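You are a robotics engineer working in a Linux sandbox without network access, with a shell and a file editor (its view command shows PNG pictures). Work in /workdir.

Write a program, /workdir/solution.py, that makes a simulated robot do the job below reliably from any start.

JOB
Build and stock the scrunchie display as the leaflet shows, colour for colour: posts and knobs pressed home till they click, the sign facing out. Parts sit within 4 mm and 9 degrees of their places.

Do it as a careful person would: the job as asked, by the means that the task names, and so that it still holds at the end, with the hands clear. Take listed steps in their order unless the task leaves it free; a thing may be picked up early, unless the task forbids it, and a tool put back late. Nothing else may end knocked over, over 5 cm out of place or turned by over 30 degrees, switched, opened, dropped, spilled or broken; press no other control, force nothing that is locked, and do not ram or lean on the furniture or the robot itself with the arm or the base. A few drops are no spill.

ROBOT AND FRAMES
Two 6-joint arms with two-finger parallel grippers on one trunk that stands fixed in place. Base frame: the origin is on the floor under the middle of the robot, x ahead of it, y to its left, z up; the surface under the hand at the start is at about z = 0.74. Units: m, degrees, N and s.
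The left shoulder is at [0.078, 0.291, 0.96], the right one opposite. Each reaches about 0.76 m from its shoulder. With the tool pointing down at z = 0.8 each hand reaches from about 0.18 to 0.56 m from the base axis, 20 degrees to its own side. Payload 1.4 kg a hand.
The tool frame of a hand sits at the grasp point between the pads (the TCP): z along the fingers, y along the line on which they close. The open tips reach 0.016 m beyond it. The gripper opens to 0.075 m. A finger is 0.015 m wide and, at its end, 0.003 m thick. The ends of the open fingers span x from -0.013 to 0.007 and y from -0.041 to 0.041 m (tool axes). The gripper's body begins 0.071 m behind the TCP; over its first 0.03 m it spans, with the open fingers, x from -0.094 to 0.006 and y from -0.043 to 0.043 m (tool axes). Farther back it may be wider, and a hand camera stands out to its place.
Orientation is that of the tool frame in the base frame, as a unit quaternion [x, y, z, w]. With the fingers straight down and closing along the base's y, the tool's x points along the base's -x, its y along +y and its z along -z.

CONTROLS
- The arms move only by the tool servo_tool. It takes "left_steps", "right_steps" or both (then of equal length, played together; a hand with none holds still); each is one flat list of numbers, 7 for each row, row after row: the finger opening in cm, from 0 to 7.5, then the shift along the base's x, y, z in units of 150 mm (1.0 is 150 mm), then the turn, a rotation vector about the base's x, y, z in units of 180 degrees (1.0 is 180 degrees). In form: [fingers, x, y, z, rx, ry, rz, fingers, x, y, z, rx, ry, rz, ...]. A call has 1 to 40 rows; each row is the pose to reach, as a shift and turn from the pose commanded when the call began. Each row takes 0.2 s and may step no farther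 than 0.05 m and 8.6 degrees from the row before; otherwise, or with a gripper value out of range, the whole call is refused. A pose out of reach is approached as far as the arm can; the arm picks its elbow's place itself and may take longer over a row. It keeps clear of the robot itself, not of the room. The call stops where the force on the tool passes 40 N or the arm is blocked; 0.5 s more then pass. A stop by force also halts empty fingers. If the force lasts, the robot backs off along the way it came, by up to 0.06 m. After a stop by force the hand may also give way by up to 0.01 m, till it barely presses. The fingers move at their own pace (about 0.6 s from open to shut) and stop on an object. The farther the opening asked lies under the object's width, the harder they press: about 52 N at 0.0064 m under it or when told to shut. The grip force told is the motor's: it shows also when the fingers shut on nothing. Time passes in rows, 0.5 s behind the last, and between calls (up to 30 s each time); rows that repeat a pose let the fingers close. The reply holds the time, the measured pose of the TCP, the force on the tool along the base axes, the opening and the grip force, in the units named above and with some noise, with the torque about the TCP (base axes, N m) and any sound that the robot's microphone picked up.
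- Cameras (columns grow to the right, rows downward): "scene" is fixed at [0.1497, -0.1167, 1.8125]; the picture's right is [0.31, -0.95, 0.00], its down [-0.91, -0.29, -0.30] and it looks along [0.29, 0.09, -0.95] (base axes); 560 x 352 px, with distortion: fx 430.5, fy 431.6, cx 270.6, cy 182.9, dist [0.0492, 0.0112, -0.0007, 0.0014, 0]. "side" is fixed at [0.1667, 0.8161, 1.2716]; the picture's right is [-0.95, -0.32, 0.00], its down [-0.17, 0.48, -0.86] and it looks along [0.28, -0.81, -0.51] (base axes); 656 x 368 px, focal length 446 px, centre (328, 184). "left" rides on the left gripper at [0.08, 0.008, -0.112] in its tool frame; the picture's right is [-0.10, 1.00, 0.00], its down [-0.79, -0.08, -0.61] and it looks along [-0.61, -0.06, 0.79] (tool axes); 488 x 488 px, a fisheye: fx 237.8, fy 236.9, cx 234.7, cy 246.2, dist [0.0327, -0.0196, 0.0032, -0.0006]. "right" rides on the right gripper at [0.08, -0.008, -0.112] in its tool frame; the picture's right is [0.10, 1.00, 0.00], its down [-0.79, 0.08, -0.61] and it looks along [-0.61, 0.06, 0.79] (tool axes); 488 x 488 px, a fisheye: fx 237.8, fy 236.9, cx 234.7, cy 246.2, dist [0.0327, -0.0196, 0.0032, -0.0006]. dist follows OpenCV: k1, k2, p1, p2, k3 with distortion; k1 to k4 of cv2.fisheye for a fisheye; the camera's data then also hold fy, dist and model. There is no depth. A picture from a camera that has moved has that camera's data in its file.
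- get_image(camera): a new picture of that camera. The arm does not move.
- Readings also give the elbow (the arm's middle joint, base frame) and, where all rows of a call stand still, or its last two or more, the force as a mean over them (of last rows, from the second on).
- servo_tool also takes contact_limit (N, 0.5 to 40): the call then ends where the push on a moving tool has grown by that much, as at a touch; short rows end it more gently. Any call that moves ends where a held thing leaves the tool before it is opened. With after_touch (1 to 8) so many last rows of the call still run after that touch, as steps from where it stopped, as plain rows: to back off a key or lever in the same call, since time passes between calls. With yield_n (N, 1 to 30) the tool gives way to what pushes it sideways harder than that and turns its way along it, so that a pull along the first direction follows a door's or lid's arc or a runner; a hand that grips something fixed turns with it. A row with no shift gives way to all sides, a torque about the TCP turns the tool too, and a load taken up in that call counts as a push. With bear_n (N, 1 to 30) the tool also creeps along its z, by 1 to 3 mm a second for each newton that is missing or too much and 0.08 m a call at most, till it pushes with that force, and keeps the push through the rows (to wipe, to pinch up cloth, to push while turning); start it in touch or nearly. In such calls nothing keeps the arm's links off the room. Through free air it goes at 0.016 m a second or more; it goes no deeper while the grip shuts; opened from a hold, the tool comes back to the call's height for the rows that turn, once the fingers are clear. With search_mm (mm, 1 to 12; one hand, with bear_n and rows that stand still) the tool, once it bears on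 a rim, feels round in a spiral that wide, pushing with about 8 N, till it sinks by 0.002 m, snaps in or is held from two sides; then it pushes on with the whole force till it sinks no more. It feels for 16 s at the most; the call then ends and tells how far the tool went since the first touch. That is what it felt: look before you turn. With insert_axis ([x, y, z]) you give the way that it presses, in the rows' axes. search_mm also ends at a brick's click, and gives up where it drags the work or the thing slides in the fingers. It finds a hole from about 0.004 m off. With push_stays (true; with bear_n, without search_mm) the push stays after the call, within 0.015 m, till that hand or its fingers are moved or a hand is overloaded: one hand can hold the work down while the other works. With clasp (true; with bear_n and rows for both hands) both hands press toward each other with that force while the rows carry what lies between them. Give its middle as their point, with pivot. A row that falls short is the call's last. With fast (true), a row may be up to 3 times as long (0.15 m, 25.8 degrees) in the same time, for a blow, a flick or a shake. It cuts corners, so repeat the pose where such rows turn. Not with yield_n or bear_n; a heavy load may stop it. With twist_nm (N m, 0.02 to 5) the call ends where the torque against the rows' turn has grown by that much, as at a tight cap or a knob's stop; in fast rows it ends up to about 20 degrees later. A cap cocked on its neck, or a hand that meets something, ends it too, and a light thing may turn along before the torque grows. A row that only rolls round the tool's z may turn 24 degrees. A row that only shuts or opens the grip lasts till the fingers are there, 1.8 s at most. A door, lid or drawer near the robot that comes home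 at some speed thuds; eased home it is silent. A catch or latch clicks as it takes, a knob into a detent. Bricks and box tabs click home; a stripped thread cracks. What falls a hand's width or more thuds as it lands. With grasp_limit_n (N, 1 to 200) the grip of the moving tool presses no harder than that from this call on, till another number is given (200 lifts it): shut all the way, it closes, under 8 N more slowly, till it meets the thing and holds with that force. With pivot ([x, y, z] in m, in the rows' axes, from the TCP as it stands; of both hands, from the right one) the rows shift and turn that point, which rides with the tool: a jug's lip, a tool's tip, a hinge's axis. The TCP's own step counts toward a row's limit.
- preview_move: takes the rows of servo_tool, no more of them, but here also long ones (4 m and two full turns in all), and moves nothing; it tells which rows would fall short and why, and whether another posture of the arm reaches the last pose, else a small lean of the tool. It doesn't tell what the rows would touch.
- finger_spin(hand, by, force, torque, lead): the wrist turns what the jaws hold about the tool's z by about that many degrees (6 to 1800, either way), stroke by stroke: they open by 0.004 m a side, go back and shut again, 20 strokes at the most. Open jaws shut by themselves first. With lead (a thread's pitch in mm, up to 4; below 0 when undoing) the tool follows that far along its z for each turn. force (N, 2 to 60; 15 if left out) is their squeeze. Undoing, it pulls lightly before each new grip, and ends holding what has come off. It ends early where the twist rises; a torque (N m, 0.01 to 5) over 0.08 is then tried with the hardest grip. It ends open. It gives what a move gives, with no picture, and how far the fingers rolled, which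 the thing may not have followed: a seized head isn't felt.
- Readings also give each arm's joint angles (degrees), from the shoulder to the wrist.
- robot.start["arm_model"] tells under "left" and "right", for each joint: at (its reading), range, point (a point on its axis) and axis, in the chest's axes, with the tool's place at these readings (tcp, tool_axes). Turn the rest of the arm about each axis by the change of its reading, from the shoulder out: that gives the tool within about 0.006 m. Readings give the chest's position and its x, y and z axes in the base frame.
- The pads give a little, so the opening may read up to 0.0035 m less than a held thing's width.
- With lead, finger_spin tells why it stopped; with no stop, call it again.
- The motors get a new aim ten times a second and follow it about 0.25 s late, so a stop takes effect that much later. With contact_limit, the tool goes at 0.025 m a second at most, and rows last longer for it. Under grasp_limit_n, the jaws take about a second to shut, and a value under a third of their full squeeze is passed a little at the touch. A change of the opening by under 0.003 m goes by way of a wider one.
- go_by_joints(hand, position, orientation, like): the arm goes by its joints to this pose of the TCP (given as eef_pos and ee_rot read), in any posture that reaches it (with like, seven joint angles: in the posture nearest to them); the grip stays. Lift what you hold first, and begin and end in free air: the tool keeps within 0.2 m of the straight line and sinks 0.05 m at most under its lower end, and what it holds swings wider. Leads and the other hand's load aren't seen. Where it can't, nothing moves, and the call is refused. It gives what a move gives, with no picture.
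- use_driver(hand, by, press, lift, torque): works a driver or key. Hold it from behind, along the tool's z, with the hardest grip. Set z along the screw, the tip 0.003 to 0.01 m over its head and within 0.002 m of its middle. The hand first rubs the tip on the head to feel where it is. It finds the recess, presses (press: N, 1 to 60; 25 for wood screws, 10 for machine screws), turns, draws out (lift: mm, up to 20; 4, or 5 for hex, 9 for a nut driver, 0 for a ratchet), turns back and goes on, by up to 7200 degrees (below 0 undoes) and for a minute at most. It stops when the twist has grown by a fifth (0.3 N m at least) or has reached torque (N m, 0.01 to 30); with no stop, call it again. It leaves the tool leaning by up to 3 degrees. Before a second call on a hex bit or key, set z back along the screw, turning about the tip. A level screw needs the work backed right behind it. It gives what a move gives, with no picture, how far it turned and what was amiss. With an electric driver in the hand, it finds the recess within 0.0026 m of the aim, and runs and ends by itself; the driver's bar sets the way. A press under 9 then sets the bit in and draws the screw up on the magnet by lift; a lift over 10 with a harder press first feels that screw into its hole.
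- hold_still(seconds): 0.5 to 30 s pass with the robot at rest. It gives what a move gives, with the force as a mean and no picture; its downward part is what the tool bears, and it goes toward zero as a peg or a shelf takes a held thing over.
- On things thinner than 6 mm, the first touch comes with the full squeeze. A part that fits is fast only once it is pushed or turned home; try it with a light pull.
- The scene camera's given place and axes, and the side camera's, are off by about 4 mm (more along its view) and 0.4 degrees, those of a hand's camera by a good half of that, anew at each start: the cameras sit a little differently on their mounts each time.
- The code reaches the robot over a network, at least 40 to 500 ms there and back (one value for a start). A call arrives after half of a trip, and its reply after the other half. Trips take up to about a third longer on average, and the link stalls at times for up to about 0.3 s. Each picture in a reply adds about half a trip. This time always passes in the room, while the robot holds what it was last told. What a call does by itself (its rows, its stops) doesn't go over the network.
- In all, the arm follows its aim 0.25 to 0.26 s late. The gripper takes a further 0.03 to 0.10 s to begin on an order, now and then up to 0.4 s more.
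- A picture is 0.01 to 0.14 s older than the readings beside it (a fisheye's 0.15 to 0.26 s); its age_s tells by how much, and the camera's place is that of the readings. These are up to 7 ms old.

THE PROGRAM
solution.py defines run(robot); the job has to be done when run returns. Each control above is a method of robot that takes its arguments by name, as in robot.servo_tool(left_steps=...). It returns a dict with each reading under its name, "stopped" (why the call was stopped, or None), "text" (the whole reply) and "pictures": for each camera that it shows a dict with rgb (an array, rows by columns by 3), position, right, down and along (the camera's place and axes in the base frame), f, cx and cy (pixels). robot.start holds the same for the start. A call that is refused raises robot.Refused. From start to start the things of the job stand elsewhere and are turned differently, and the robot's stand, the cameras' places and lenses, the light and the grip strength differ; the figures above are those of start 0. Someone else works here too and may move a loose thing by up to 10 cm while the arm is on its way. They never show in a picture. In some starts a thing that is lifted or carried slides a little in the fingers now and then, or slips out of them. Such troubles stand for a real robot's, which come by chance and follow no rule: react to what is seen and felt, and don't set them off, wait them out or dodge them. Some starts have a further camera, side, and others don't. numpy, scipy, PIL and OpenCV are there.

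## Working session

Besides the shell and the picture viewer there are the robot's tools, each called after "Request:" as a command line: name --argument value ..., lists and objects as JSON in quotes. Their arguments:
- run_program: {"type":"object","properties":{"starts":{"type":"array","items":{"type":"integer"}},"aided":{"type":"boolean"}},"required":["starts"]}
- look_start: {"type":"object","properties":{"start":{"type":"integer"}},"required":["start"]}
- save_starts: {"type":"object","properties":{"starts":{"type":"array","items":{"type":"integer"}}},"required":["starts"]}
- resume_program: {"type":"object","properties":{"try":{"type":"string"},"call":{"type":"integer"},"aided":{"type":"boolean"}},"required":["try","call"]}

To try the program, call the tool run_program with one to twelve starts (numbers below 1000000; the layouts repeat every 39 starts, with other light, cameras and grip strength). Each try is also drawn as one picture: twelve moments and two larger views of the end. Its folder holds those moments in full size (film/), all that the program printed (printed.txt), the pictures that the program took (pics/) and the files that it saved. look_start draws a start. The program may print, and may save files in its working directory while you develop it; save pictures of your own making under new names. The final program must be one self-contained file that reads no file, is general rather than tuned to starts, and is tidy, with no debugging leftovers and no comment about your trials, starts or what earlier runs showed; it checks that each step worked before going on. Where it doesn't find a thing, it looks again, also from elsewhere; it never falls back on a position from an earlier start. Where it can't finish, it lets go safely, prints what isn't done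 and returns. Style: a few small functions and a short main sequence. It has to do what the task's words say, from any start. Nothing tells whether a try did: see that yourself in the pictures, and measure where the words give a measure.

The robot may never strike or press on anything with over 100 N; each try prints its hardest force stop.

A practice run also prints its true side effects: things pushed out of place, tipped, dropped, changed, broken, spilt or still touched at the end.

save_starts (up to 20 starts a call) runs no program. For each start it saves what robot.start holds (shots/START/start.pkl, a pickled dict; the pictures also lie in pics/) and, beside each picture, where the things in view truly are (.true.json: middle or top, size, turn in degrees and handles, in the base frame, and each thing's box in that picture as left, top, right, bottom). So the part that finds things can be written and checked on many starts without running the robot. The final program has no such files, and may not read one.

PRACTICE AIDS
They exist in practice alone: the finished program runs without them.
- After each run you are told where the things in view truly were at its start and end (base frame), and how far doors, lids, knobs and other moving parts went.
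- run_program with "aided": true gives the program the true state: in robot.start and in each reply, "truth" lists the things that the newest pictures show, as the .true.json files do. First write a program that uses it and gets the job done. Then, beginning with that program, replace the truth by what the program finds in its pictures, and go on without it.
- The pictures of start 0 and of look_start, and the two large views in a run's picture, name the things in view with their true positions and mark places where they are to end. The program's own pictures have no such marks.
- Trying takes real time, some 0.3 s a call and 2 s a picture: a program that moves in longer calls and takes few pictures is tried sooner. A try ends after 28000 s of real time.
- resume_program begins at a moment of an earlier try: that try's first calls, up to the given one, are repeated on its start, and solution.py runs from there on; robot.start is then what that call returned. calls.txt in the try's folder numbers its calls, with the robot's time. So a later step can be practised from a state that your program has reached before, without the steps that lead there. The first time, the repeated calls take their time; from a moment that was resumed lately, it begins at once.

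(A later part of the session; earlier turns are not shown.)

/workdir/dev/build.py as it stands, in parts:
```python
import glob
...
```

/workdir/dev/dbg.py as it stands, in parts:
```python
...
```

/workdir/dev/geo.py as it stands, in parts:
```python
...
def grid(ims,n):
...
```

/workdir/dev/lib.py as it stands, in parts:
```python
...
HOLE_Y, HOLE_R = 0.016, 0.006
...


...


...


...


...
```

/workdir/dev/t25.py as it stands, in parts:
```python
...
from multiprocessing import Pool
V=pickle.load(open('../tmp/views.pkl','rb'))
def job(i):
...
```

View /workdir/tmp/a.png

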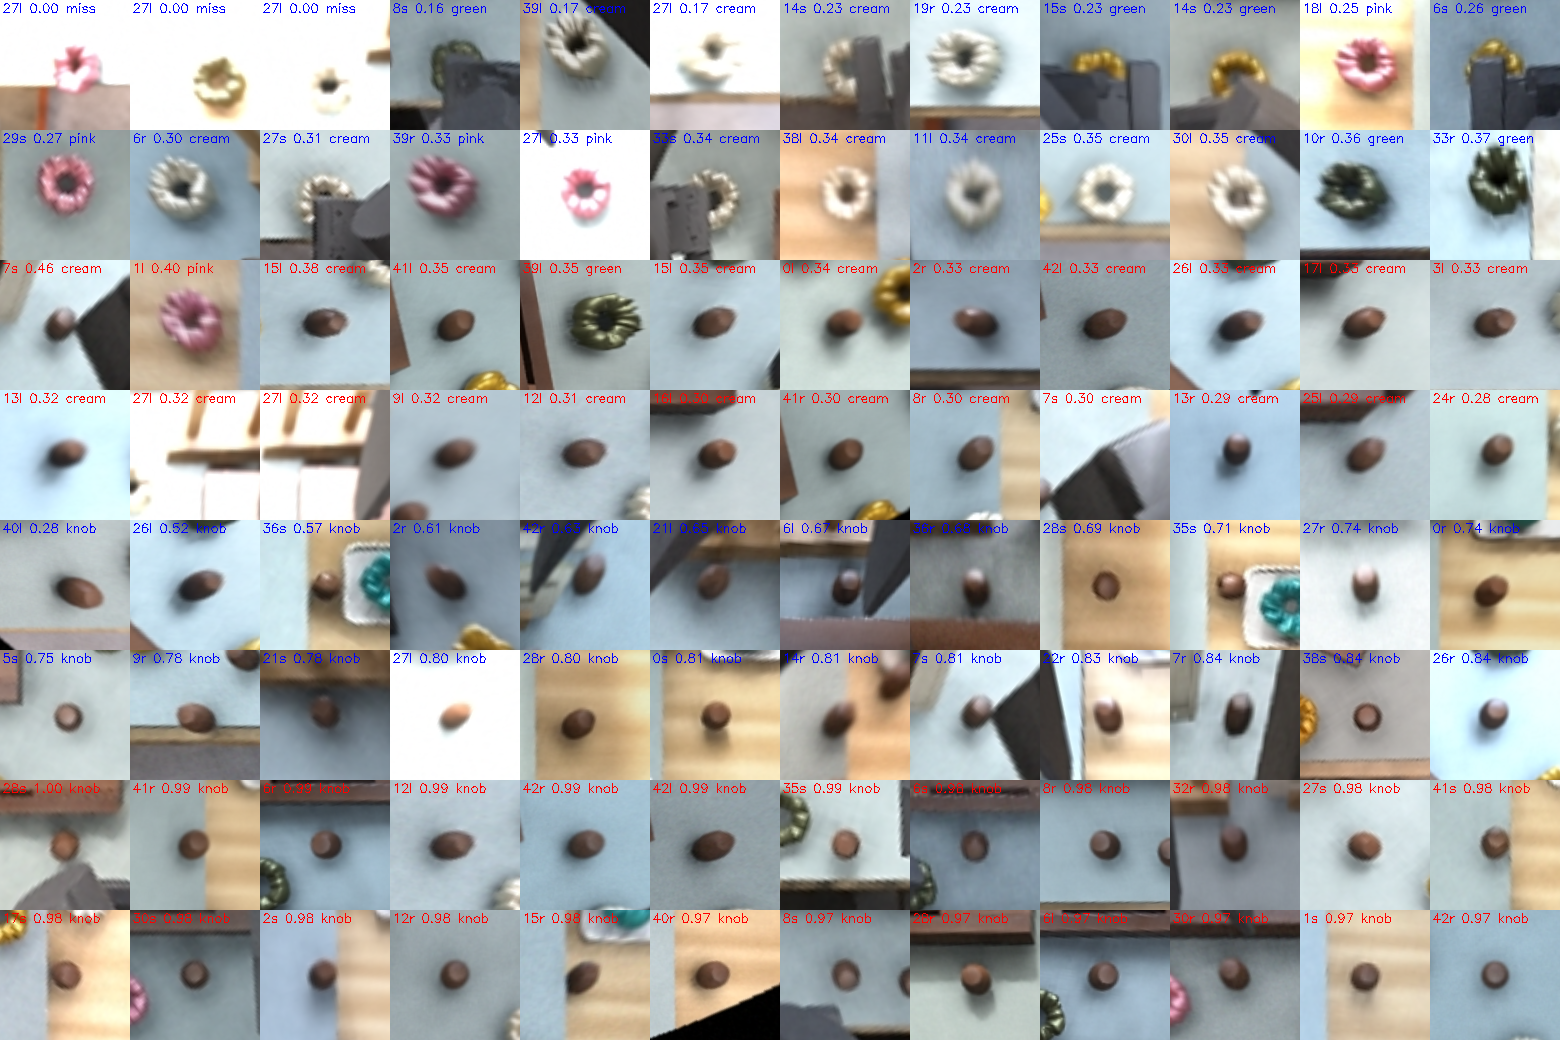

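```bash
cd /workdir; export OMP_NUM_THREADS=1 OPENBLAS_NUM_THREADS=1; cat > src/d2_find.py <<'E'


# ---------------------------------------------------------------- finding things

# Colours as warmth, greenness and brightness (logarithms), counted from the mat's colour in the same picture.
TINT = np.array([[1, 0, -1], [-0.5, 1, -0.5], [1 / 3, 1 / 3, 1 / 3]], np.float32)
RING_TINTS = {"pink": (0.36, -0.24, -0.25), "gold": (1.05, 0.24, -0.48), "green": (0.32, 0.1, -0.75),
              "cream": (0.21, -0.01, -0.08), "teal": (-1.0, 0.4, -0.6), "red": (1.1, -0.7, -0.9)}
WALNUT, PALE_WOOD = (0.48, -0.075, -0.8), (0.44, 0.02, -0.1)
CELL = 0.002


def ramp(values, low, high):
    return np.float32(np.clip((values - low) / (high - low), 0, 1))


def unlike(tints, tint, shade=0.3):
    """Distance between colours; about 1 is the spread of one material under changing light."""
    tint = np.float32(tint)
    return np.linalg.norm((tints - tint) / (np.float32([0.1, 0.04, shade]) + 0.15 * abs(tint)), axis=-1)


def lattice(*axes):
    return np.stack(np.meshgrid(*axes, indexing="ij"), -1).squeeze()


class PlanView:
    """A picture redrawn as seen from above, for what lies at the given height."""

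    def __init__(self, world, name, picture, height, centre=(0.5, 0), half=(0.4, 0.72)):
        camera, mat = world.camera(name, picture), world.where(world.one("mat"))
        hidden, tints = world.hidden(name, picture), np.log(picture["rgb"].astype(np.float32) + 12) @ TINT.T
        page = lattice([-1], *[np.linspace(-1, 1, 6)] * 2).reshape(-1, 3) * LEAFLET_HALF
        cover(hidden, project(picture, camera, place(mat @ LEAFLET_ON_MAT, page)))
        pixels = project(picture, camera, place(mat, lattice(np.linspace(-1, 0.25, 60), np.linspace(-1, 1, 120), [1]) * MAT_HALF))
        seen = sample(tints, pixels)[sample(hidden, pixels, 1) == 0]
        seen = seen[seen[:, 0] <= np.median(seen[:, 0])]
        tints -= np.median(seen[seen[:, 2] >= np.median(seen[:, 2])], 0)

        self.points = lattice(*[np.arange(mid - reach, mid + reach, CELL) for mid, reach in zip(centre, half)], [height])
        pixels, local = project(picture, camera, self.points), place(inverse(mat), self.points)
        self.tints, self.shows = sample(tints, pixels), np.float32(sample(hidden, pixels, 1) == 0)
        self.on_mat = np.all(abs(local[..., :2]) < MAT_HALF[:2], -1)
        self.on_table = (local[..., 0] > -MAT_HALF[0] - 0.015) & (unit(camera[:3, 3] - self.points)[..., 2] > 0.6)
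        self.bare = ramp(np.where(self.on_mat, unlike(self.tints, (0, 0, -0.15), 0.5), unlike(self.tints, PALE_WOOD, 0.5)), 2, 1.2)

    def at(self, image, points):
        return sample(image, (points[None, :, 1::-1] - self.points[0, 0, 1::-1]) / CELL)[0]

    def likeness(self, tint):
        return ramp(unlike(self.tints, tint), 2.2, 1.2)

    def around(self, image, radius, count=16):
        """For every cell, the values on a circle round it."""
        return np.stack([cv2.warpAffine(image, np.float32([[1, 0, -y], [0, 1, -x]]), image.shape[1::-1])
                         for x, y, _ in spokes(count) * radius / CELL])

    def peaks(self, score, least, radius):
        """The scores and cells, best first, where the score peaks and a thing of this radius is in full view."""
        whole = cv2.erode(self.shows, np.ones((int(1.6 * radius / CELL) | 1,) * 2)) * self.on_table
        score = cv2.GaussianBlur(score, (0, 0), 1.0)
        top = (score > least) & (whole > 0) & (score >= cv2.dilate(score, np.ones((int(2 * radius / CELL) | 1,) * 2)))
        return sorted(((score[cell], cell) for cell in zip(*np.nonzero(top))), reverse=True)

    def best_pose(self, score, patches, yaws):
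        """Where, and how well, a pattern of weighted rectangles (centre, half sizes, weight) fits a score."""
        reach = max(np.linalg.norm(np.abs(centre) + half) for centre, half, _ in patches) // CELL + 1
        cells, fits = lattice(*[np.arange(-reach, reach + 1) * CELL] * 2), []
        for yaw in yaws:
            masks = [np.all(abs(cells @ turn(Z, yaw)[:2, :2] - centre) < half, -1) for centre, half, _ in patches]
            kernel = np.float32(sum(patch[2] * mask / mask.sum() for patch, mask in zip(patches, masks)))
            fit = cv2.filter2D((score - 0.5) * self.shows, -1, kernel, borderType=cv2.BORDER_CONSTANT)
            fits.append((fit.max(), pose(self.points.reshape(-1, 3)[fit.argmax()], turn(Z, yaw))))
        return max(fits, key=lambda entry: entry[0])


def block_pattern(half, rim):
    """A rectangle against the band round it; a perfect fit scores 1."""
    inner, outer = np.prod(half[:2]), np.prod(half[:2] + rim)
    return [((0, 0), half[:2], 1 + inner / (outer - inner)), ((0, 0), half[:2] + rim, -outer / (outer - inner))]


def find_mat(view):
    """The mat lies along the table's near edge: wood beside it, and none on it or beyond that edge."""
    near, side = MAT_HALF[:2]
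    patches = [(RACK_ON_MAT[:2, 3], RACK_HALF[1::-1], 0.6)]
    for way in (1, -1):
        patches += [((0.12 - near, way * (side + 0.015)), (0.13, 0.015), 0.5), ((0.12 - near, way * (side - 0.015)), (0.13, 0.015), -0.5),
                    ((0.02 - near, way * (side + 0.04)), (0.03, 0.04), 0.25), ((-0.04 - near, way * (side + 0.04)), (0.03, 0.04), -0.25),
                    (RACK_ON_MAT[:2, 3] + [0.028 * way, 0], (0.01, RACK_HALF[0]), -0.3)]
    return view.best_pose(view.likeness(PALE_WOOD), patches, np.arange(-6, 6.1, 1.5))


def find_plinth(view):
    """The plinth is the large block of dark wood; its slot and holes tell its front from its back."""
    fit, frame = view.best_pose(view.likeness(WALNUT), block_pattern(PLINTH_HALF, 0.015), np.arange(0, 180, 4))
    dark = np.array([[x, HOLE_Y, 0] for x in HOLE_X.values()] + [[x, SLOT_Y, 0] for x in np.linspace(-0.035, 0.035, 5)])
    depth = cv2.erode(view.tints[..., 2], np.ones((5, 5)))
    return fit, min((frame, frame @ pose(rotation=turn(Z, 180))), key=lambda way: view.at(depth, place(way, dark)).sum())


def find_rings(view):
    """Scrunchies: pleats all the way round, one colour, a hole, and bare ground about them."""
    slopes = np.dstack([cv2.Sobel(view.tints[..., 2], -1, *order, scale=1 / 8) for order in ((0, 1), (1, 0))])
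    pleats = abs(np.einsum("kijc,kc->kij", view.around(slopes, 0.0175, 36), np.float32(np.cross(Z, spokes(36))[:, :2])))
    pleats = np.sort(pleats.reshape(6, 6, *view.shows.shape).mean(1), 0)[:3].mean(0)
    weights = np.float32([1, 2.5, 0.5])
    soft = cv2.GaussianBlur(view.tints, (0, 0), 1.0) * weights
    tube = view.around(soft, 0.018)
    tint = tube.mean(0)
    mottle = np.linalg.norm((tube - tint)[..., :2], axis=-1).mean(0)
    rim = np.sort(np.linalg.norm(view.around(soft, 0.034) - tint, axis=-1), 0)[2:8].mean(0)
    score = np.sqrt(pleats) * (rim + 0.3 * np.linalg.norm(soft - tint, axis=-1)) / (mottle + 0.1)
    misfits = np.stack([unlike(tint / weights, known) for known in RING_TINTS.values()], -1)
    score *= ramp(view.around(view.bare, 0.038).mean(0), 0.3, 0.75) * ramp(misfits.min(-1), 3, 1.5)
    score *= 1 - cv2.GaussianBlur(view.likeness(WALNUT), (0, 0), 3) ** 2
    return [(sure, view.points[cell], "ring", list(RING_TINTS)[misfits[cell].argmin()])
            for sure, cell in view.peaks(score, 0.1, RING_R)]


def find_knobs(view):
    """Knobs: small round patches of dark wood with none of it about them."""
    wood = view.likeness(WALNUT)
    score = (view.around(wood, 0.008).mean(0) + wood) / 2 * ramp(view.around(wood, 0.021).mean(0), 0.4, 0.1)
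    score *= ramp(view.around(view.bare, 0.022).mean(0), 0.3, 0.7)
    return [(sure, view.points[cell], "knob", None) for sure, cell in view.peaks(score, 0.2, KNOB_R)]


def find_clutter(view):
    """Poses and half sizes of the larger things that stand on the table beside the mat."""
    other = np.uint8((view.bare < 0.5) & (view.shows > 0) & view.on_table & ~view.on_mat)
    other = cv2.morphologyEx(cv2.morphologyEx(other, cv2.MORPH_CLOSE, np.ones((5, 5))), cv2.MORPH_OPEN, np.ones((29, 29)))
    boxes = [cv2.minAreaRect(shape) for shape in cv2.findContours(other, cv2.RETR_EXTERNAL, cv2.CHAIN_APPROX_SIMPLE)[0]]
    return [(pose(view.points[round(row), round(column)] * [1, 1, 0] + TABLE_Z * Z, turn(Z, -angle)),
             np.array([long * CELL / 2, wide * CELL / 2, 0.025])) for (column, row), (wide, long), angle in boxes]
E
python - <<'E'
p='src/d1_plan.py'; s=open(p).read()
s=s.replace('SHAPES = {','RACK_ON_MAT = pose([0.025, 0.039, 0.016], turn(Z, -90))\nSHAPES = {')
open(p,'w').write(s)
E
cd dev; python build.py; cat > t27.py <<'E'
from dbg import *
import sys,time
from multiprocessing import Pool
V=[v for v in pickle.load(open('../tmp/views.pkl','rb')) if v[2]=='scene']
def job(i):
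    s,tag,name,pic,wt=V[i]
    class F: start=geo.start(s) if tag=='start' else pickle.load(open(f'../runs/009_start{s}/survey.pkl','rb'))[0]
    w=World(F)
    if tag!='start':
        for a in w.arms.values(): a.read(pickle.load(open(f'../runs/009_start{s}/survey.pkl','rb'))[1][0][2])
    t0=time.time()
    mat=w.add('mat',pose([0.6,0,0.746]),spread(0.1))
    f1,fr=find_mat(PlanView(w,name,pic,MAT_Z)); w.put(mat,shifted(fr,-0.006*Z),spread(0.01,0,1.5))
    e1=twist_between(wt.where(wt.one('mat')),w.where(mat))
    f2,fr=find_plinth(PlanView(w,name,pic,PLINTH_Z,(0.42,0),(0.3,0.4))); pl=w.add('plinth',shifted(fr,-0.014*Z),spread(0.005,0,3))
    w.match(name,pic,[mat,pl])
    out=f"{s} {f1:.2f} {fmt(e1)} -> {np.round(twist_between(wt.where(wt.one('mat')),w.where(mat))[[0,1,5]]*[1000,1000,57],1)} {mat.support:.2f} | {f2:.2f} {np.round(twist_between(wt.where(wt.one('plinth')),w.where(pl))[[0,1,5]]*[1000,1000,57],1)} {pl.support:.2f} t {time.time()-t0:.1f}"
    v=PlanView(w,name,pic,0.762); im=sample(pic['rgb'],project(pic,w.camera(name,pic),v.points)); im[v.shows==0]//=2
    px=lambda p:tuple(np.round((p[1::-1]-v.points[0,0,1::-1])/CELL).astype(int).tolist())
    D=find_rings(v)+find_knobs(v)
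    for sc,p,k,l in D: cv2.circle(im,px(p),17 if l else 10,geo.COL[l or 'knob'],2 if sc>(0.22 if l else 0.45) else 1)
    for fr,h in find_clutter(v): cv2.polylines(im,[np.array([px(p) for p in place(fr,h*[[1,1,0],[1,-1,0],[-1,-1,0],[-1,1,0]])])],True,(255,0,0),1)
    im=im[::-1,::-1].copy(); cv2.putText(im,str(s),(5,25),0,0.9,(255,255,0),2)
    return out+' '+str([ (l or k)[:2]+f'{sc:.2f}' for sc,p,k,l in D if sc<0.5 and l not in('red','teal')]),im
with Pool(2) as p: R=p.map(job,range(len(V)))
for o,_ in R: print(o.replace('[0. 0. ','['))
ims=[cv2.resize(r[1],None,fx=0.66,fy=0.66,interpolation=cv2.INTER_AREA) for r in R]
geo.save('a',geo.grid(ims[24:],4)); geo.save('b',geo.grid(ims[:24],4))
E
time python t27.py
```

```text
0 0.95 [321.9   3.5   0. ][0.   0.   0.06] -> [334.1   2.   -0.2] 0.38 | 0.85 [-9.3  3.8 -0.2] 0.66 t 3.0 ['cr0.21', 'gr0.18', 'cr0.17', 'cr0.17', 'gr0.17', 'cr0.16', 'gr0.12', 'cr0.12', 'cr0.12', 'cr0.11', 'cr0.11', 'kn0.47', 'kn0.42', 'kn0.39', 'kn0.38', 'kn0.38', 'kn0.35', 'kn0.31', 'kn0.30', 'kn0.27', 'kn0.27', 'kn0.26', 'kn0.26', 'kn0.25', 'kn0.25', 'kn0.23', 'kn0.23', 'kn0.22', 'kn0.22', 'kn0.21', 'kn0.21', 'kn0.20']
1 1.58 [21.6  9.1  0. ][ 0.    0.   -0.03] -> [10.2  9.7  0. ] 0.83 | 0.72 [ 13.6 -32.9  -0.1] 0.46 t 2.6 ['cr0.17', 'cr0.17', 'gr0.17', 'cr0.17', 'cr0.15', 'cr0.14', 'cr0.13', 'cr0.13', 'cr0.13', 'cr0.12', 'cr0.12', 'cr0.11', 'cr0.11', 'gr0.11', 'cr0.10', 'kn0.50', 'kn0.41', 'kn0.40', 'kn0.40', 'kn0.39', 'kn0.38', 'kn0.36', 'kn0.35', 'kn0.34', 'kn0.33', 'kn0.32', 'kn0.32', 'kn0.32', 'kn0.30', 'kn0.29', 'kn0.29', 'kn0.28', 'kn0.28', 'kn0.26', 'kn0.25', 'kn0.25', 'kn0.25', 'kn0.23', 'kn0.23', 'kn0.23', 'kn0.22', 'kn0.22', 'kn0.22', 'kn0.22', 'kn0.22', 'kn0.22', 'kn0.21', 'kn0.21', 'kn0.20']
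2 0.74 [330.8   1.2   0. ][ 0.    0.   -0.11] -> [348.6   3.7   0.1] 0.36 | 0.76 [ 0.1  2.  -0.1] 0.76 t 2.2 ['cr0.38', 'cr0.28', 'cr0.26', 'cr0.24', 'cr0.24', 'cr0.24', 'cr0.22', 'cr0.22', 'cr0.22', 'cr0.20', 'cr0.19', 'cr0.19', 'cr0.18', 'cr0.18', 'cr0.18', 'cr0.17', 'cr0.17', 'cr0.13', 'cr0.13', 'cr0.12', 'cr0.12', 'cr0.12', 'cr0.11', 'kn0.36', 'kn0.34', 'kn0.30', 'kn0.30', 'kn0.29', 'kn0.25', 'kn0.23', 'kn0.23', 'kn0.23', 'kn0.22', 'kn0.21', 'kn0.21', 'kn0.20']
3 1.35 [3.9 5.2 0. ][ 0.    0.   -0.16] -> [1.5 2.6 0.1] 0.85 | 0.55 [1.1 2.5 0.2] 0.71 t 2.4 ['cr0.34', 'cr0.20', 'cr0.15', 'cr0.14', 'cr0.14', 'cr0.13', 'cr0.13', 'cr0.13', 'cr0.10', 'cr0.10', 'cr0.10', 'kn0.33', 'kn0.33', 'kn0.33', 'kn0.31', 'kn0.29', 'kn0.28', 'kn0.26', 'kn0.25', 'kn0.25', 'kn0.23', 'kn0.23', 'kn0.22', 'kn0.21', 'kn0.21', 'kn0.20', 'kn0.20', 'kn0.20', 'kn0.20', 'kn0.20']
4 1.44 [19.6 11.2  0. ][ 0.    0.   -0.59] -> [11.8 10.8  0.2] 0.85 | 0.51 [10.5  9.5  0.4] 0.85 t 2.9 ['cr0.20', 'cr0.17', 'cr0.17', 'cr0.13', 'cr0.13', 'cr0.13', 'cr0.12', 'cr0.12', 'cr0.11', 'cr0.11', 'cr0.11', 'cr0.11', 'gr0.11', 'kn0.50', 'kn0.39', 'kn0.36', 'kn0.33', 'kn0.32', 'kn0.32', 'kn0.32', 'kn0.31', 'kn0.30', 'kn0.29', 'kn0.29', 'kn0.29', 'kn0.29', 'kn0.28', 'kn0.28', 'kn0.28', 'kn0.27', 'kn0.27', 'kn0.27', 'kn0.27', 'kn0.27', 'kn0.26', 'kn0.26', 'kn0.25', 'kn0.25', 'kn0.25', 'kn0.25', 'kn0.24', 'kn0.24', 'kn0.24', 'kn0.24', 'kn0.24', 'kn0.23', 'kn0.23', 'kn0.23', 'kn0.23', 'kn0.23', 'kn0.22', 'kn0.22', 'kn0.21', 'kn0.21', 'kn0.21', 'kn0.20']
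5 1.17 [305.7   1.4   0. ][ 0.    0.   -0.08] -> [340.6   0.1  -0.4] 0.37 | 0.76 [-1.3  1.7 -0.3] 0.73 t 2.5 ['cr0.36', 'cr0.34', 'gr0.34', 'cr0.31', 'cr0.27', 'cr0.27', 'cr0.26', 'cr0.26', 'cr0.24', 'cr0.24', 'cr0.24', 'cr0.23', 'cr0.21', 'cr0.21', 'cr0.21', 'cr0.20', 'cr0.20', 'cr0.20', 'cr0.20', 'cr0.19', 'cr0.18', 'cr0.18', 'cr0.17', 'cr0.16', 'cr0.16', 'cr0.16', 'cr0.16', 'cr0.16', 'cr0.14', 'cr0.14', 'cr0.10', 'cr0.10', 'kn0.45', 'kn0.40', 'kn0.38', 'kn0.38', 'kn0.37', 'kn0.36', 'kn0.35', 'kn0.34', 'kn0.33', 'kn0.32', 'kn0.31', 'kn0.31', 'kn0.30', 'kn0.29', 'kn0.28', 'kn0.28', 'kn0.27', 'kn0.25', 'kn0.25', 'kn0.25', 'kn0.25', 'kn0.25', 'kn0.24', 'kn0.24', 'kn0.24', 'kn0.24', 'kn0.23', 'kn0.21']
6 1.57 [-7.8 -2.8  0. ][ 0.    0.   -0.08] -> [-6.  -2.7  0. ] 0.79 | 0.79 [-5.5 -2.4  0.1] 0.69 t 2.4 ['gr0.26', 'cr0.19', 'cr0.18', 'gr0.17', 'cr0.14', 'cr0.12', 'gr0.11', 'cr0.10', 'cr0.10', 'cr0.10', 'cr0.10', 'kn0.47', 'kn0.39', 'kn0.32', 'kn0.31', 'kn0.28', 'kn0.27', 'kn0.25', 'kn0.23', 'kn0.23', 'kn0.22', 'kn0.22', 'kn0.21', 'kn0.21', 'kn0.21']
7 0.82 [  5.1 -14.6   0. ][ 0.    0.   -0.14] -> [ -0.2 -10.5  -0.2] 0.80 | 0.57 [ -0.2 -10.   -0.2] 0.84 t 2.2 ['cr0.40', 'cr0.35', 'cr0.26', 'cr0.25', 'gr0.22', 'cr0.15', 'cr0.15', 'cr0.15', 'cr0.13', 'cr0.12', 'cr0.12', 'cr0.11', 'cr0.11', 'cr0.10', 'kn0.49', 'kn0.46', 'kn0.42', 'kn0.41', 'kn0.38', 'kn0.36', 'kn0.30', 'kn0.29', 'kn0.29', 'kn0.28', 'kn0.25', 'kn0.24', 'kn0.23', 'kn0.23', 'kn0.22', 'kn0.22', 'kn0.21', 'kn0.21']
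8 1.81 [  1.9 -10.9   0. ][ 0.   0.  -0.2] -> [  6.2 -10.2   0.2] 0.70 | 0.87 [ 5.8 -9.8  0.2] 0.73 t 2.3 ['cr0.29', 'cr0.25', 'gr0.20', 'cr0.18', 'cr0.16', 'cr0.13', 'cr0.12', 'cr0.11', 'cr0.11', 'cr0.10', 'kn0.44', 'kn0.31', 'kn0.31', 'kn0.31', 'kn0.30', 'kn0.29', 'kn0.26', 'kn0.23', 'kn0.23', 'kn0.22']
9 1.75 [  0.2 -12.9   0. ][ 0.    0.   -0.16] -> [ -1.8 -11.3   0.1] 0.80 | 0.79 [ -1.9 -10.8   0.1] 0.83 t 2.4 ['cr0.45', 'cr0.24', 'cr0.23', 'cr0.18', 'cr0.16', 'cr0.12', 'cr0.10', 'cr0.10', 'kn0.40', 'kn0.40', 'kn0.39', 'kn0.38', 'kn0.33', 'kn0.30', 'kn0.28', 'kn0.26', 'kn0.26', 'kn0.26', 'kn0.25', 'kn0.23', 'kn0.22', 'kn0.21', 'kn0.21', 'kn0.20', 'kn0.20']
10 1.27 [11.1 -1.3  0. ][ 0.    0.   -0.85] -> [ 5.5 -0.3 -0.2] 0.81 | 0.49 [5.3 0.4 0. ] 0.82 t 3.2 ['cr0.34', 'cr0.17', 'cr0.15', 'gr0.15', 'cr0.14', 'cr0.14', 'cr0.14', 'gr0.14', 'cr0.13', 'gr0.12', 'cr0.12', 'cr0.12', 'cr0.12', 'cr0.12', 'gr0.11', 'cr0.11', 'cr0.10', 'gr0.10', 'kn0.48', 'kn0.43', 'kn0.41', 'kn0.41', 'kn0.41', 'kn0.40', 'kn0.39', 'kn0.37', 'kn0.34', 'kn0.33', 'kn0.33', 'kn0.33', 'kn0.33', 'kn0.32', 'kn0.30', 'kn0.30', 'kn0.30', 'kn0.29', 'kn0.29', 'kn0.29', 'kn0.29', 'kn0.28', 'kn0.27', 'kn0.27', 'kn0.27', 'kn0.26', 'kn0.26', 'kn0.26', 'kn0.25', 'kn0.24', 'kn0.23', 'kn0.23', 'kn0.21', 'kn0.21', 'kn0.21', 'kn0.21', 'kn0.20', 'kn0.20']
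11 1.84 [-2.1 -6.7  0. ][ 0.    0.   -0.09] -> [ 0.4 -6.7 -0.1] 0.58 | 0.79 [ 0.5 -5.9 -0. ] 0.70 t 2.8 ['cr0.48', 'cr0.23', 'cr0.20', 'cr0.15', 'cr0.10', 'kn0.29', 'kn0.25', 'kn0.25', 'kn0.24', 'kn0.23', 'kn0.22']
12 1.70 [ -5.8 -11.    0. ][0.  0.  0.4] -> [ -3.1 -11.    0.1] 0.74 | 0.77 [ -3.2 -10.1  -0. ] 0.77 t 3.0 ['cr0.25', 'cr0.24', 'cr0.22', 'cr0.14', 'cr0.13', 'cr0.12', 'cr0.10', 'kn0.42', 'kn0.33', 'kn0.30', 'kn0.28', 'kn0.28', 'kn0.25', 'kn0.25', 'kn0.24', 'kn0.23']
13 0.82 [ 7.5 -6.8  0. ][ 0.   0.  -1.5] -> [12.7  3.3 -0.2] 0.75 | 0.35 [15.8  3.1  2.5] 0.77 t 2.6 ['gr0.24', 'cr0.17', 'gr0.16', 'gr0.14', 'cr0.13', 'cr0.12', 'gr0.12', 'cr0.11', 'cr0.11', 'kn0.39', 'kn0.36', 'kn0.35', 'kn0.35', 'kn0.34', 'kn0.33', 'kn0.33', 'kn0.33', 'kn0.31', 'kn0.30', 'kn0.30', 'kn0.30', 'kn0.29', 'kn0.26', 'kn0.26', 'kn0.26', 'kn0.26', 'kn0.26', 'kn0.25', 'kn0.24', 'kn0.24', 'kn0.24', 'kn0.24', 'kn0.23', 'kn0.23', 'kn0.23', 'kn0.22', 'kn0.22', 'kn0.22', 'kn0.21', 'kn0.20']
14 1.77 [-1.3 -4.5  0. ][ 0.    0.   -0.21] -> [-0.7 -4.1  0.2] 0.77 | 0.85 [-0.3 -3.8  0.1] 0.70 t 3.4 ['cr0.47', 'gr0.24', 'cr0.22', 'cr0.17', 'gr0.16', 'gr0.14', 'cr0.12', 'cr0.12', 'cr0.12', 'gr0.11', 'cr0.11', 'cr0.11', 'cr0.10', 'kn0.47', 'kn0.34', 'kn0.33', 'kn0.31', 'kn0.25', 'kn0.24', 'kn0.24', 'kn0.23', 'kn0.22', 'kn0.22', 'kn0.21', 'kn0.21', 'kn0.21']
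15 1.74 [-1.6  2.6  0. ][ 0.    0.   -0.55] -> [ 0.6  1.8 -0.2] 0.75 | 0.68 [ 0.2  2.4 -0.2] 0.74 t 2.6 ['pi0.44', 'cr0.24', 'gr0.22', 'cr0.21', 'cr0.18', 'cr0.14', 'cr0.13', 'cr0.13', 'cr0.12', 'cr0.12', 'cr0.11', 'cr0.11', 'cr0.11', 'kn0.42', 'kn0.39', 'kn0.37', 'kn0.31', 'kn0.31', 'kn0.26', 'kn0.25', 'kn0.25', 'kn0.24', 'kn0.23', 'kn0.22', 'kn0.20']
16 0.92 [305.7   3.3   0. ][0.   0.   2.99] -> [337.3   1.6   0.2] 0.33 | 0.89 [-4.6 -0.4  0.3] 0.77 t 2.5 ['cr0.23', 'cr0.20', 'cr0.17', 'cr0.15', 'cr0.14', 'gr0.13', 'cr0.12', 'cr0.11', 'kn0.43', 'kn0.39', 'kn0.34', 'kn0.33', 'kn0.33', 'kn0.24', 'kn0.23', 'kn0.23', 'kn0.23', 'kn0.22', 'kn0.22', 'kn0.21', 'kn0.21', 'kn0.21']
17 1.64 [-1.8  3.3  0. ][ 0.    0.   -0.08] -> [-3.6  0.6 -0. ] 0.76 | 0.88 [-3.3  0.9 -0. ] 0.67 t 2.7 ['go0.47', 'cr0.44', 'cr0.39', 'cr0.22', 'cr0.19', 'cr0.17', 'cr0.15', 'cr0.14', 'cr0.14', 'cr0.14', 'cr0.14', 'cr0.12', 'cr0.10', 'cr0.10', 'kn0.41', 'kn0.36', 'kn0.32', 'kn0.31', 'kn0.31', 'kn0.31', 'kn0.30', 'kn0.29', 'kn0.29', 'kn0.29', 'kn0.29', 'kn0.29', 'kn0.28', 'kn0.28', 'kn0.26', 'kn0.26', 'kn0.26', 'kn0.26', 'kn0.25', 'kn0.24', 'kn0.24', 'kn0.24', 'kn0.23', 'kn0.23', 'kn0.23', 'kn0.23', 'kn0.23', 'kn0.22', 'kn0.22', 'kn0.22', 'kn0.22', 'kn0.21', 'kn0.21', 'kn0.21', 'kn0.21', 'kn0.20']
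18 1.39 [11.8  3.6  0. ][ 0.    0.   -0.02] -> [ 7.9 -0.6 -0.2] 0.84 | 0.46 [11.4 42.5 -0.5] 0.46 t 2.7 ['cr0.24', 'cr0.21', 'cr0.17', 'cr0.17', 'cr0.14', 'cr0.13', 'cr0.13', 'cr0.12', 'cr0.12', 'cr0.11', 'gr0.10', 'kn0.37', 'kn0.34', 'kn0.34', 'kn0.34', 'kn0.32', 'kn0.31', 'kn0.31', 'kn0.30', 'kn0.30', 'kn0.30', 'kn0.29', 'kn0.29', 'kn0.29', 'kn0.29', 'kn0.29', 'kn0.28', 'kn0.28', 'kn0.28', 'kn0.27', 'kn0.27', 'kn0.27', 'kn0.26', 'kn0.26', 'kn0.26', 'kn0.26', 'kn0.26', 'kn0.26', 'kn0.25', 'kn0.25', 'kn0.25', 'kn0.25', 'kn0.25', 'kn0.24', 'kn0.24', 'kn0.24', 'kn0.24', 'kn0.24', 'kn0.23', 'kn0.23', 'kn0.23', 'kn0.22', 'kn0.21', 'kn0.21', 'kn0.21', 'kn0.20', 'kn0.20', 'kn0.20']
19 1.44 [ 2.1 -4.6  0. ][ 0.    0.   -0.02] -> [ 0.4 -8.  -0.2] 0.77 | 0.47 [ 0.6 -6.7 -0.1] 0.71 t 3.6 ['cr0.46', 'cr0.18', 'cr0.15', 'gr0.14', 'cr0.14', 'cr0.13', 'cr0.12', 'cr0.12', 'cr0.11', 'cr0.10', 'cr0.10', 'kn0.46', 'kn0.38', 'kn0.35', 'kn0.34', 'kn0.32', 'kn0.31', 'kn0.31', 'kn0.30', 'kn0.30', 'kn0.30', 'kn0.29', 'kn0.29', 'kn0.28', 'kn0.28', 'kn0.28', 'kn0.26', 'kn0.26', 'kn0.25', 'kn0.25', 'kn0.25', 'kn0.23', 'kn0.22', 'kn0.21', 'kn0.21', 'kn0.21', 'kn0.20']
20 1.54 [9.8 9.6 0. ][0.   0.   1.43] -> [2.1 4.6 0.2] 0.82 | 0.60 [1.7 4.6 0.2] 0.85 t 3.8 ['cr0.24', 'cr0.16', 'cr0.13', 'cr0.13', 'cr0.12', 'cr0.11', 'cr0.11', 'cr0.10', 'cr0.10', 'kn0.32', 'kn0.29', 'kn0.27', 'kn0.27', 'kn0.27', 'kn0.27', 'kn0.26', 'kn0.26', 'kn0.25', 'kn0.25', 'kn0.25', 'kn0.25', 'kn0.22', 'kn0.21']
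21 0.89 [315.5   3.2   0. ][ 0.    0.   -0.02] -> [333.    2.7  -0.3] 0.42 | 0.88 [-11.7   3.5   0. ] 0.76 t 3.0 ['cr0.13', 'gr0.13', 'cr0.12', 'cr0.12', 'cr0.11', 'cr0.11', 'cr0.10', 'cr0.10', 'cr0.10', 'cr0.10', 'kn0.44', 'kn0.41', 'kn0.40', 'kn0.38', 'kn0.34', 'kn0.31', 'kn0.26', 'kn0.25', 'kn0.24', 'kn0.23', 'kn0.22', 'kn0.22', 'kn0.21']
22 1.44 [23.2  7.2  0. ][0.   0.   0.03] -> [13.9  4.6 -0.1] 0.84 | 0.48 [12.7  4.7 -0. ] 0.85 t 2.4 ['cr0.19', 'cr0.17', 'cr0.14', 'cr0.13', 'cr0.13', 'cr0.13', 'cr0.12', 'cr0.12', 'cr0.11', 'cr0.10', 'pi0.10', 'cr0.10', 'kn0.44', 'kn0.40', 'kn0.40', 'kn0.39', 'kn0.37', 'kn0.34', 'kn0.34', 'kn0.33', 'kn0.33', 'kn0.32', 'kn0.32', 'kn0.31', 'kn0.31', 'kn0.31', 'kn0.30', 'kn0.30', 'kn0.29', 'kn0.29', 'kn0.28', 'kn0.26', 'kn0.26', 'kn0.25', 'kn0.25', 'kn0.24', 'kn0.23', 'kn0.23', 'kn0.23', 'kn0.23', 'kn0.22', 'kn0.22', 'kn0.22', 'kn0.21', 'kn0.21', 'kn0.21', 'kn0.21', 'kn0.21', 'kn0.21', 'kn0.21', 'kn0.21', 'kn0.20', 'kn0.20', 'kn0.20', 'kn0.20']
23 0.94 [313.2  -2.8   0. ][ 0.    0.   -1.49] -> [324.6   1.4  -1.1] 0.39 | 0.49 [-11.9  -1.3   0.2] 0.76 t 2.7 ['cr0.20', 'cr0.12', 'cr0.12', 'gr0.12', 'cr0.11', 'gr0.11', 'gr0.10', 'gr0.10', 'kn0.50', 'kn0.47', 'kn0.45', 'kn0.40', 'kn0.39', 'kn0.35', 'kn0.34', 'kn0.32', 'kn0.32', 'kn0.32', 'kn0.30', 'kn0.29', 'kn0.27', 'kn0.27', 'kn0.26', 'kn0.25', 'kn0.25', 'kn0.25', 'kn0.22', 'kn0.21', 'kn0.21', 'kn0.21', 'kn0.21', 'kn0.21']
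24 1.75 [-4.   1.3  0. ][0.   0.   0.09] -> [-3.4 -2.9 -0.2] 0.76 | 0.89 [-3.2 -2.  -0.2] 0.77 t 2.5 ['cr0.44', 'cr0.38', 'cr0.21', 'cr0.18', 'cr0.17', 'cr0.17', 'cr0.15', 'cr0.15', 'cr0.10', 'cr0.10', 'kn0.47', 'kn0.46', 'kn0.34', 'kn0.27', 'kn0.24', 'kn0.24', 'kn0.22', 'kn0.21', 'kn0.21', 'kn0.20']
25 1.60 [13.3 -6.7  0. ][0.   0.   0.08] -> [ 4.8 -4.3 -0.1] 0.83 | 0.51 [ 4.3 -3.8 -0.1] 0.75 t 2.6 ['cr0.35', 'cr0.20', 'cr0.15', 'cr0.15', 'cr0.15', 'cr0.14', 'cr0.10', 'cr0.10', 'kn0.46', 'kn0.38', 'kn0.35', 'kn0.35', 'kn0.33', 'kn0.31', 'kn0.30', 'kn0.29', 'kn0.28', 'kn0.28', 'kn0.27', 'kn0.27', 'kn0.27', 'kn0.27', 'kn0.26', 'kn0.24', 'kn0.23', 'kn0.23', 'kn0.23', 'kn0.23', 'kn0.23', 'kn0.22', 'kn0.22', 'kn0.22', 'kn0.21', 'kn0.21', 'kn0.21', 'kn0.20', 'kn0.20', 'kn0.20']
26 1.68 [ 4.2 -0.9  0. ][ 0.    0.   -0.09] -> [ 6.3 -1.3  0. ] 0.77 | 0.67 [ 6.5 -1.3  0.1] 0.47 t 2.8 ['cr0.46', 'cr0.33', 'cr0.20', 'cr0.20', 'cr0.19', 'cr0.18', 'cr0.17', 'cr0.17', 'cr0.13', 'cr0.11', 'cr0.11', 'cr0.11', 'cr0.11', 'cr0.11', 'cr0.11', 'cr0.10', 'cr0.10', 'kn0.34', 'kn0.30', 'kn0.29', 'kn0.28', 'kn0.27', 'kn0.27', 'kn0.26', 'kn0.25', 'kn0.23', 'kn0.23', 'kn0.22', 'kn0.21']
27 1.27 [ 4.7 -0.6  0. ][0.   0.   0.66] -> [-11.9   0.3   0.1] 0.68 | 0.55 [14.9 -1.3  0.4] 0.41 t 2.5 ['cr0.31', 'cr0.26', 'cr0.20', 'cr0.20', 'gr0.20', 'cr0.15', 'cr0.14', 'cr0.13', 'gr0.13', 'cr0.12', 'cr0.12', 'cr0.12', 'gr0.10', 'cr0.10', 'kn0.33', 'kn0.32', 'kn0.29', 'kn0.27', 'kn0.25', 'kn0.25', 'kn0.24', 'kn0.23', 'kn0.21', 'kn0.21', 'kn0.21', 'kn0.21']
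28 1.44 [-9.9 -8.9  0. ][ 0.    0.   -0.03] -> [-9.5 -7.1  0.1] 0.81 | 0.83 [-9.1 -6.8  0.1] 0.77 t 3.2 ['cr0.47', 'cr0.47', 'gr0.22', 'gr0.20', 'gr0.19', 'cr0.17', 'cr0.15', 'cr0.14', 'cr0.14', 'cr0.14', 'cr0.14', 'cr0.13', 'cr0.13', 'cr0.13', 'cr0.12', 'cr0.12', 'cr0.12', 'cr0.11', 'cr0.11', 'cr0.11', 'cr0.11', 'cr0.10', 'cr0.10', 'cr0.10', 'cr0.10', 'cr0.10', 'cr0.10', 'cr0.10', 'kn0.44', 'kn0.41', 'kn0.41', 'kn0.38', 'kn0.37', 'kn0.35', 'kn0.34', 'kn0.33', 'kn0.32', 'kn0.30', 'kn0.30', 'kn0.30', 'kn0.29', 'kn0.29', 'kn0.28', 'kn0.27', 'kn0.26', 'kn0.26', 'kn0.25', 'kn0.24', 'kn0.24', 'kn0.24', 'kn0.24', 'kn0.23', 'kn0.23', 'kn0.23', 'kn0.23', 'kn0.23', 'kn0.23', 'kn0.23', 'kn0.22', 'kn0.22', 'kn0.22', 'kn0.22', 'kn0.21', 'kn0.21', 'kn0.20', 'kn0.20', 'kn0.20', 'kn0.20']
29 1.56 [-0.4 -4.4  0. ][0.   0.   0.04] -> [ 0.7 -2.6 -0.2] 0.84 | 0.47 [ 0.4 -1.5 -0.5] 0.63 t 3.0 ['cr0.45', 'cr0.44', 'cr0.17', 'gr0.16', 'cr0.13', 'cr0.13', 'cr0.12', 'cr0.12', 'cr0.11', 'cr0.10', 'kn0.50', 'kn0.47', 'kn0.41', 'kn0.39', 'kn0.36', 'kn0.34', 'kn0.33', 'kn0.32', 'kn0.30', 'kn0.29', 'kn0.29', 'kn0.27', 'kn0.27', 'kn0.27', 'kn0.26', 'kn0.26', 'kn0.26', 'kn0.25', 'kn0.23', 'kn0.23', 'kn0.22', 'kn0.22', 'kn0.22', 'kn0.21', 'kn0.21', 'kn0.21', 'kn0.20']
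30 1.04 [177.8  13.4   0. ][ 0.    0.   -0.15] -> [179.6  11.    0.1] 0.46 | 0.60 [-9.9 55.5  0.1] 0.44 t 2.5 ['cr0.19', 'cr0.19', 'cr0.14', 'cr0.12', 'cr0.12', 'gr0.11', 'cr0.10', 'cr0.10', 'kn0.30', 'kn0.29', 'kn0.28', 'kn0.28', 'kn0.26', 'kn0.26', 'kn0.25', 'kn0.24', 'kn0.23', 'kn0.23', 'kn0.21']
31 0.96 [21.1  7.2  0. ][ 0.    0.   -0.07] -> [10.3  6.1  0.1] 0.83 | 0.64 [9.5 5.3 0.1] 0.86 t 2.8 ['cr0.24', 'cr0.23', 'gr0.23', 'cr0.16', 'cr0.14', 'gr0.12', 'cr0.12', 'cr0.11', 'cr0.10', 'kn0.41', 'kn0.37', 'kn0.37', 'kn0.35', 'kn0.32', 'kn0.31', 'kn0.30', 'kn0.30', 'kn0.29', 'kn0.29', 'kn0.28', 'kn0.28', 'kn0.28', 'kn0.27', 'kn0.25', 'kn0.25', 'kn0.24', 'kn0.23', 'kn0.23', 'kn0.21']
32 1.69 [ 4.  -8.6  0. ][ 0.    0.   -0.06] -> [ 5.1 -9.5 -0.2] 0.75 | 0.65 [ 4.6 -8.  -0.1] 0.60 t 2.7 ['cr0.49', 'gr0.49', 'cr0.23', 'cr0.20', 'cr0.18', 'cr0.17', 'cr0.11', 'cr0.11', 'cr0.10', 'kn0.44', 'kn0.33', 'kn0.33', 'kn0.30', 'kn0.30', 'kn0.29', 'kn0.29', 'kn0.25', 'kn0.25', 'kn0.24', 'kn0.24', 'kn0.23', 'kn0.22', 'kn0.21']
33 1.10 [329.2   5.4   0. ][ 0.    0.   -0.03] -> [347.3   6.1  -0.3] 0.40 | 0.89 [ 3.8  7.2 -0.2] 0.78 t 2.5 ['cr0.20', 'gr0.16', 'cr0.14', 'cr0.14', 'cr0.13', 'gr0.12', 'cr0.12', 'gr0.12', 'cr0.11', 'cr0.11', 'cr0.11', 'cr0.10', 'kn0.37', 'kn0.34', 'kn0.34', 'kn0.33', 'kn0.31', 'kn0.31', 'kn0.30', 'kn0.30', 'kn0.30', 'kn0.29', 'kn0.29', 'kn0.28', 'kn0.28', 'kn0.28', 'kn0.27', 'kn0.26', 'kn0.24', 'kn0.24', 'kn0.24', 'kn0.23', 'kn0.23', 'kn0.23', 'kn0.22', 'kn0.22', 'kn0.21']
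34 1.51 [-1.4 -0.7  0. ][0.   0.   1.47] -> [-7.7 -5.5  0. ] 0.84 | 0.32 [-7.8 -5.   0. ] 0.84 t 2.9 ['cr0.23', 'cr0.22', 'cr0.18', 'cr0.15', 'cr0.14', 'cr0.14', 'cr0.13', 'cr0.12', 'gr0.11', 'cr0.11', 'cr0.11', 'gr0.11', 'cr0.11', 'cr0.11', 'cr0.11', 'cr0.10', 'kn0.46', 'kn0.45', 'kn0.44', 'kn0.40', 'kn0.40', 'kn0.39', 'kn0.37', 'kn0.37', 'kn0.35', 'kn0.35', 'kn0.35', 'kn0.30', 'kn0.30', 'kn0.30', 'kn0.29', 'kn0.25', 'kn0.24', 'kn0.24', 'kn0.23', 'kn0.23', 'kn0.23', 'kn0.23', 'kn0.22', 'kn0.22', 'kn0.22', 'kn0.22', 'kn0.22', 'kn0.22', 'kn0.21']
35 1.43 [6.5 5.2 0. ][0.   0.   0.08] -> [ 4.9  4.5 -0.2] 0.81 | 0.80 [ 4.8  4.5 -0.2] 0.67 t 2.8 ['cr0.47', 'gr0.24', 'cr0.19', 'cr0.19', 'gr0.17', 'cr0.15', 'gr0.14', 'cr0.14', 'cr0.14', 'cr0.14', 'cr0.14', 'cr0.13', 'cr0.13', 'cr0.13', 'cr0.12', 'cr0.11', 'cr0.11', 'cr0.10', 'cr0.10', 'kn0.46', 'kn0.25', 'kn0.25', 'kn0.25', 'kn0.25', 'kn0.24', 'kn0.23', 'kn0.23', 'kn0.22', 'kn0.22', 'kn0.22', 'kn0.22', 'kn0.22', 'kn0.21', 'kn0.21', 'kn0.21', 'kn0.21', 'kn0.21', 'kn0.20']
36 1.05 [25.7 -2.5  0. ][ 0.    0.   -1.53] -> [16.3 -3.5 -0.2] 0.80 | 0.39 [17.2 75.8 -0.8] 0.49 t 2.7 ['gr0.16', 'cr0.15', 'cr0.15', 'cr0.15', 'cr0.13', 'cr0.12', 'cr0.12', 'cr0.12', 'cr0.11', 'cr0.10', 'gr0.10', 'cr0.10', 'gr0.10', 'kn0.49', 'kn0.47', 'kn0.46', 'kn0.37', 'kn0.37', 'kn0.37', 'kn0.32', 'kn0.32', 'kn0.32', 'kn0.32', 'kn0.32', 'kn0.31', 'kn0.31', 'kn0.31', 'kn0.30', 'kn0.30', 'kn0.30', 'kn0.29', 'kn0.28', 'kn0.28', 'kn0.28', 'kn0.27', 'kn0.26', 'kn0.26', 'kn0.25', 'kn0.25', 'kn0.25', 'kn0.25', 'kn0.25', 'kn0.25', 'kn0.25', 'kn0.25', 'kn0.24', 'kn0.24', 'kn0.24', 'kn0.24', 'kn0.24', 'kn0.24', 'kn0.23', 'kn0.23', 'kn0.23', 'kn0.22', 'kn0.22', 'kn0.22', 'kn0.22', 'kn0.22', 'kn0.22', 'kn0.21', 'kn0.21', 'kn0.21', 'kn0.20', 'kn0.20', 'kn0.20', 'kn0.20']
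37 1.50 [11.7 -2.8  0. ][ 0.    0.   -0.05] -> [ 2.6 -2.1 -0.1] 0.82 | 0.42 [ 1.7 -1.8  0.3] 0.82 t 2.4 ['cr0.31', 'cr0.21', 'gr0.20', 'cr0.20', 'cr0.17', 'cr0.16', 'cr0.15', 'cr0.13', 'cr0.13', 'cr0.12', 'gr0.12', 'cr0.12', 'cr0.12', 'kn0.48', 'kn0.45', 'kn0.44', 'kn0.44', 'kn0.40', 'kn0.38', 'kn0.37', 'kn0.36', 'kn0.34', 'kn0.33', 'kn0.32', 'kn0.29', 'kn0.27', 'kn0.24', 'kn0.24', 'kn0.23', 'kn0.22', 'kn0.22']
38 1.00 [ 6.1 -0.8  0. ][ 0.    0.   -1.03] -> [-0.5 -0.7 -0.3] 0.81 | 0.91 [-0.8 -0.  -0.3] 0.73 t 2.6 ['cr0.48', 'cr0.19', 'cr0.17', 'gr0.15', 'cr0.12', 'cr0.11', 'gr0.10', 'kn0.33', 'kn0.32', 'kn0.31', 'kn0.31', 'kn0.27', 'kn0.26', 'kn0.25', 'kn0.25', 'kn0.25', 'kn0.24', 'kn0.24', 'kn0.24', 'kn0.24', 'kn0.24', 'kn0.23', 'kn0.22', 'kn0.22', 'kn0.21', 'kn0.20']
39 1.61 [ 3.6 -2.7  0. ][ 0.    0.   -0.05] -> [ 0.9 -3.1 -0.1] 0.85 | 0.46 [ 0.1 -2.5 -0.4] 0.55 t 2.7 ['cr0.29', 'cr0.23', 'cr0.17', 'cr0.16', 'cr0.12', 'cr0.12', 'cr0.12', 'kn0.47', 'kn0.43', 'kn0.38', 'kn0.35', 'kn0.34', 'kn0.26', 'kn0.25', 'kn0.24', 'kn0.23', 'kn0.22', 'kn0.22', 'kn0.21', 'kn0.21', 'kn0.20', 'kn0.20']
39 1.86 [ 1.7 -2.7  0. ][ 0.    0.   -0.08] -> [-1.3 -3.  -0.1] 0.84 | 0.89 [-1.5 -2.4 -0.1] 0.67 t 2.4 ['cr0.29', 'cr0.22', 'cr0.17', 'cr0.16', 'cr0.12', 'cr0.12', 'cr0.12', 'cr0.12', 'cr0.11', 'cr0.10', 'kn0.48', 'kn0.40', 'kn0.39', 'kn0.34', 'kn0.28', 'kn0.26', 'kn0.25', 'kn0.24', 'kn0.24', 'kn0.23', 'kn0.23', 'kn0.22', 'kn0.22', 'kn0.21', 'kn0.21', 'kn0.21', 'kn0.20']
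40 1.52 [9.1 7.2 0. ][ 0.   0.  -0.2] -> [0.8 6.3 0.2] 0.81 | 0.89 [0.4 5.8 0.1] 0.78 t 2.5 ['cr0.21', 'cr0.19', 'gr0.18', 'cr0.15', 'cr0.14', 'gr0.14', 'cr0.12', 'cr0.12', 'cr0.11', 'gr0.11', 'cr0.11', 'kn0.44', 'kn0.39', 'kn0.39', 'kn0.38', 'kn0.38', 'kn0.37', 'kn0.33', 'kn0.33', 'kn0.32', 'kn0.32', 'kn0.29', 'kn0.28', 'kn0.28', 'kn0.28', 'kn0.28', 'kn0.28', 'kn0.27', 'kn0.27', 'kn0.26', 'kn0.26', 'kn0.25', 'kn0.24', 'kn0.24', 'kn0.24', 'kn0.24', 'kn0.23', 'kn0.23', 'kn0.23', 'kn0.22', 'kn0.21', 'kn0.20']
41 1.29 [12.5 -0.6  0. ][ 0.    0.   -0.05] -> [ 4.7 -3.6 -0.1] 0.80 | 0.89 [ 4.1 -2.9 -0.1] 0.78 t 2.9 ['cr0.49', 'cr0.22', 'gr0.19', 'cr0.16', 'gr0.15', 'cr0.15', 'cr0.13', 'cr0.13', 'cr0.12', 'cr0.11', 'cr0.11', 'cr0.10', 'gr0.10', 'cr0.10', 'cr0.10', 'kn0.41', 'kn0.40', 'kn0.38', 'kn0.36', 'kn0.36', 'kn0.36', 'kn0.35', 'kn0.34', 'kn0.32', 'kn0.31', 'kn0.31', 'kn0.30', 'kn0.29', 'kn0.29', 'kn0.29', 'kn0.28', 'kn0.28', 'kn0.28', 'kn0.27', 'kn0.27', 'kn0.27', 'kn0.27', 'kn0.27', 'kn0.27', 'kn0.26', 'kn0.26', 'kn0.26', 'kn0.26', 'kn0.26', 'kn0.26', 'kn0.26', 'kn0.25', 'kn0.25', 'kn0.25', 'kn0.25', 'kn0.25', 'kn0.25', 'kn0.25', 'kn0.25', 'kn0.25', 'kn0.25', 'kn0.25', 'kn0.24', 'kn0.24', 'kn0.24', 'kn0.24', 'kn0.23', 'kn0.23', 'kn0.23', 'kn0.23', 'kn0.23', 'kn0.23', 'kn0.23', 'kn0.23', 'kn0.22', 'kn0.22', 'kn0.22', 'kn0.22', 'kn0.22', 'kn0.21', 'kn0.21', 'kn0.21', 'kn0.21', 'kn0.21', 'kn0.21']
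42 1.72 [ 5.8 -6.9  0. ][ 0.    0.   -0.18] -> [ 0.6 -4.8  0.1] 0.83 | 0.91 [ 0.4 -4.6  0.1] 0.70 t 2.4 ['gr0.48', 'cr0.40', 'cr0.31', 'cr0.24', 'cr0.21', 'cr0.14', 'cr0.13', 'cr0.12', 'cr0.11', 'kn0.44', 'kn0.42', 'kn0.40', 'kn0.35', 'kn0.33', 'kn0.30', 'kn0.30', 'kn0.29', 'kn0.29', 'kn0.28', 'kn0.28', 'kn0.27', 'kn0.27', 'kn0.27', 'kn0.27', 'kn0.27', 'kn0.26', 'kn0.26', 'kn0.26', 'kn0.25', 'kn0.25', 'kn0.25', 'kn0.25', 'kn0.25', 'kn0.24', 'kn0.24', 'kn0.24', 'kn0.24', 'kn0.24', 'kn0.24', 'kn0.24', 'kn0.24', 'kn0.23', 'kn0.23', 'kn0.23', 'kn0.22', 'kn0.22', 'kn0.22', 'kn0.22', 'kn0.22', 'kn0.22', 'kn0.22', 'kn0.22', 'kn0.21', 'kn0.21', 'kn0.21', 'kn0.21', 'kn0.21', 'kn0.21', 'kn0.21', 'kn0.21', 'kn0.20', 'kn0.20', 'kn0.20', 'kn0.20', 'kn0.20']
real	1m40.929s
user	2m39.611s
sys	0m15.633s
```

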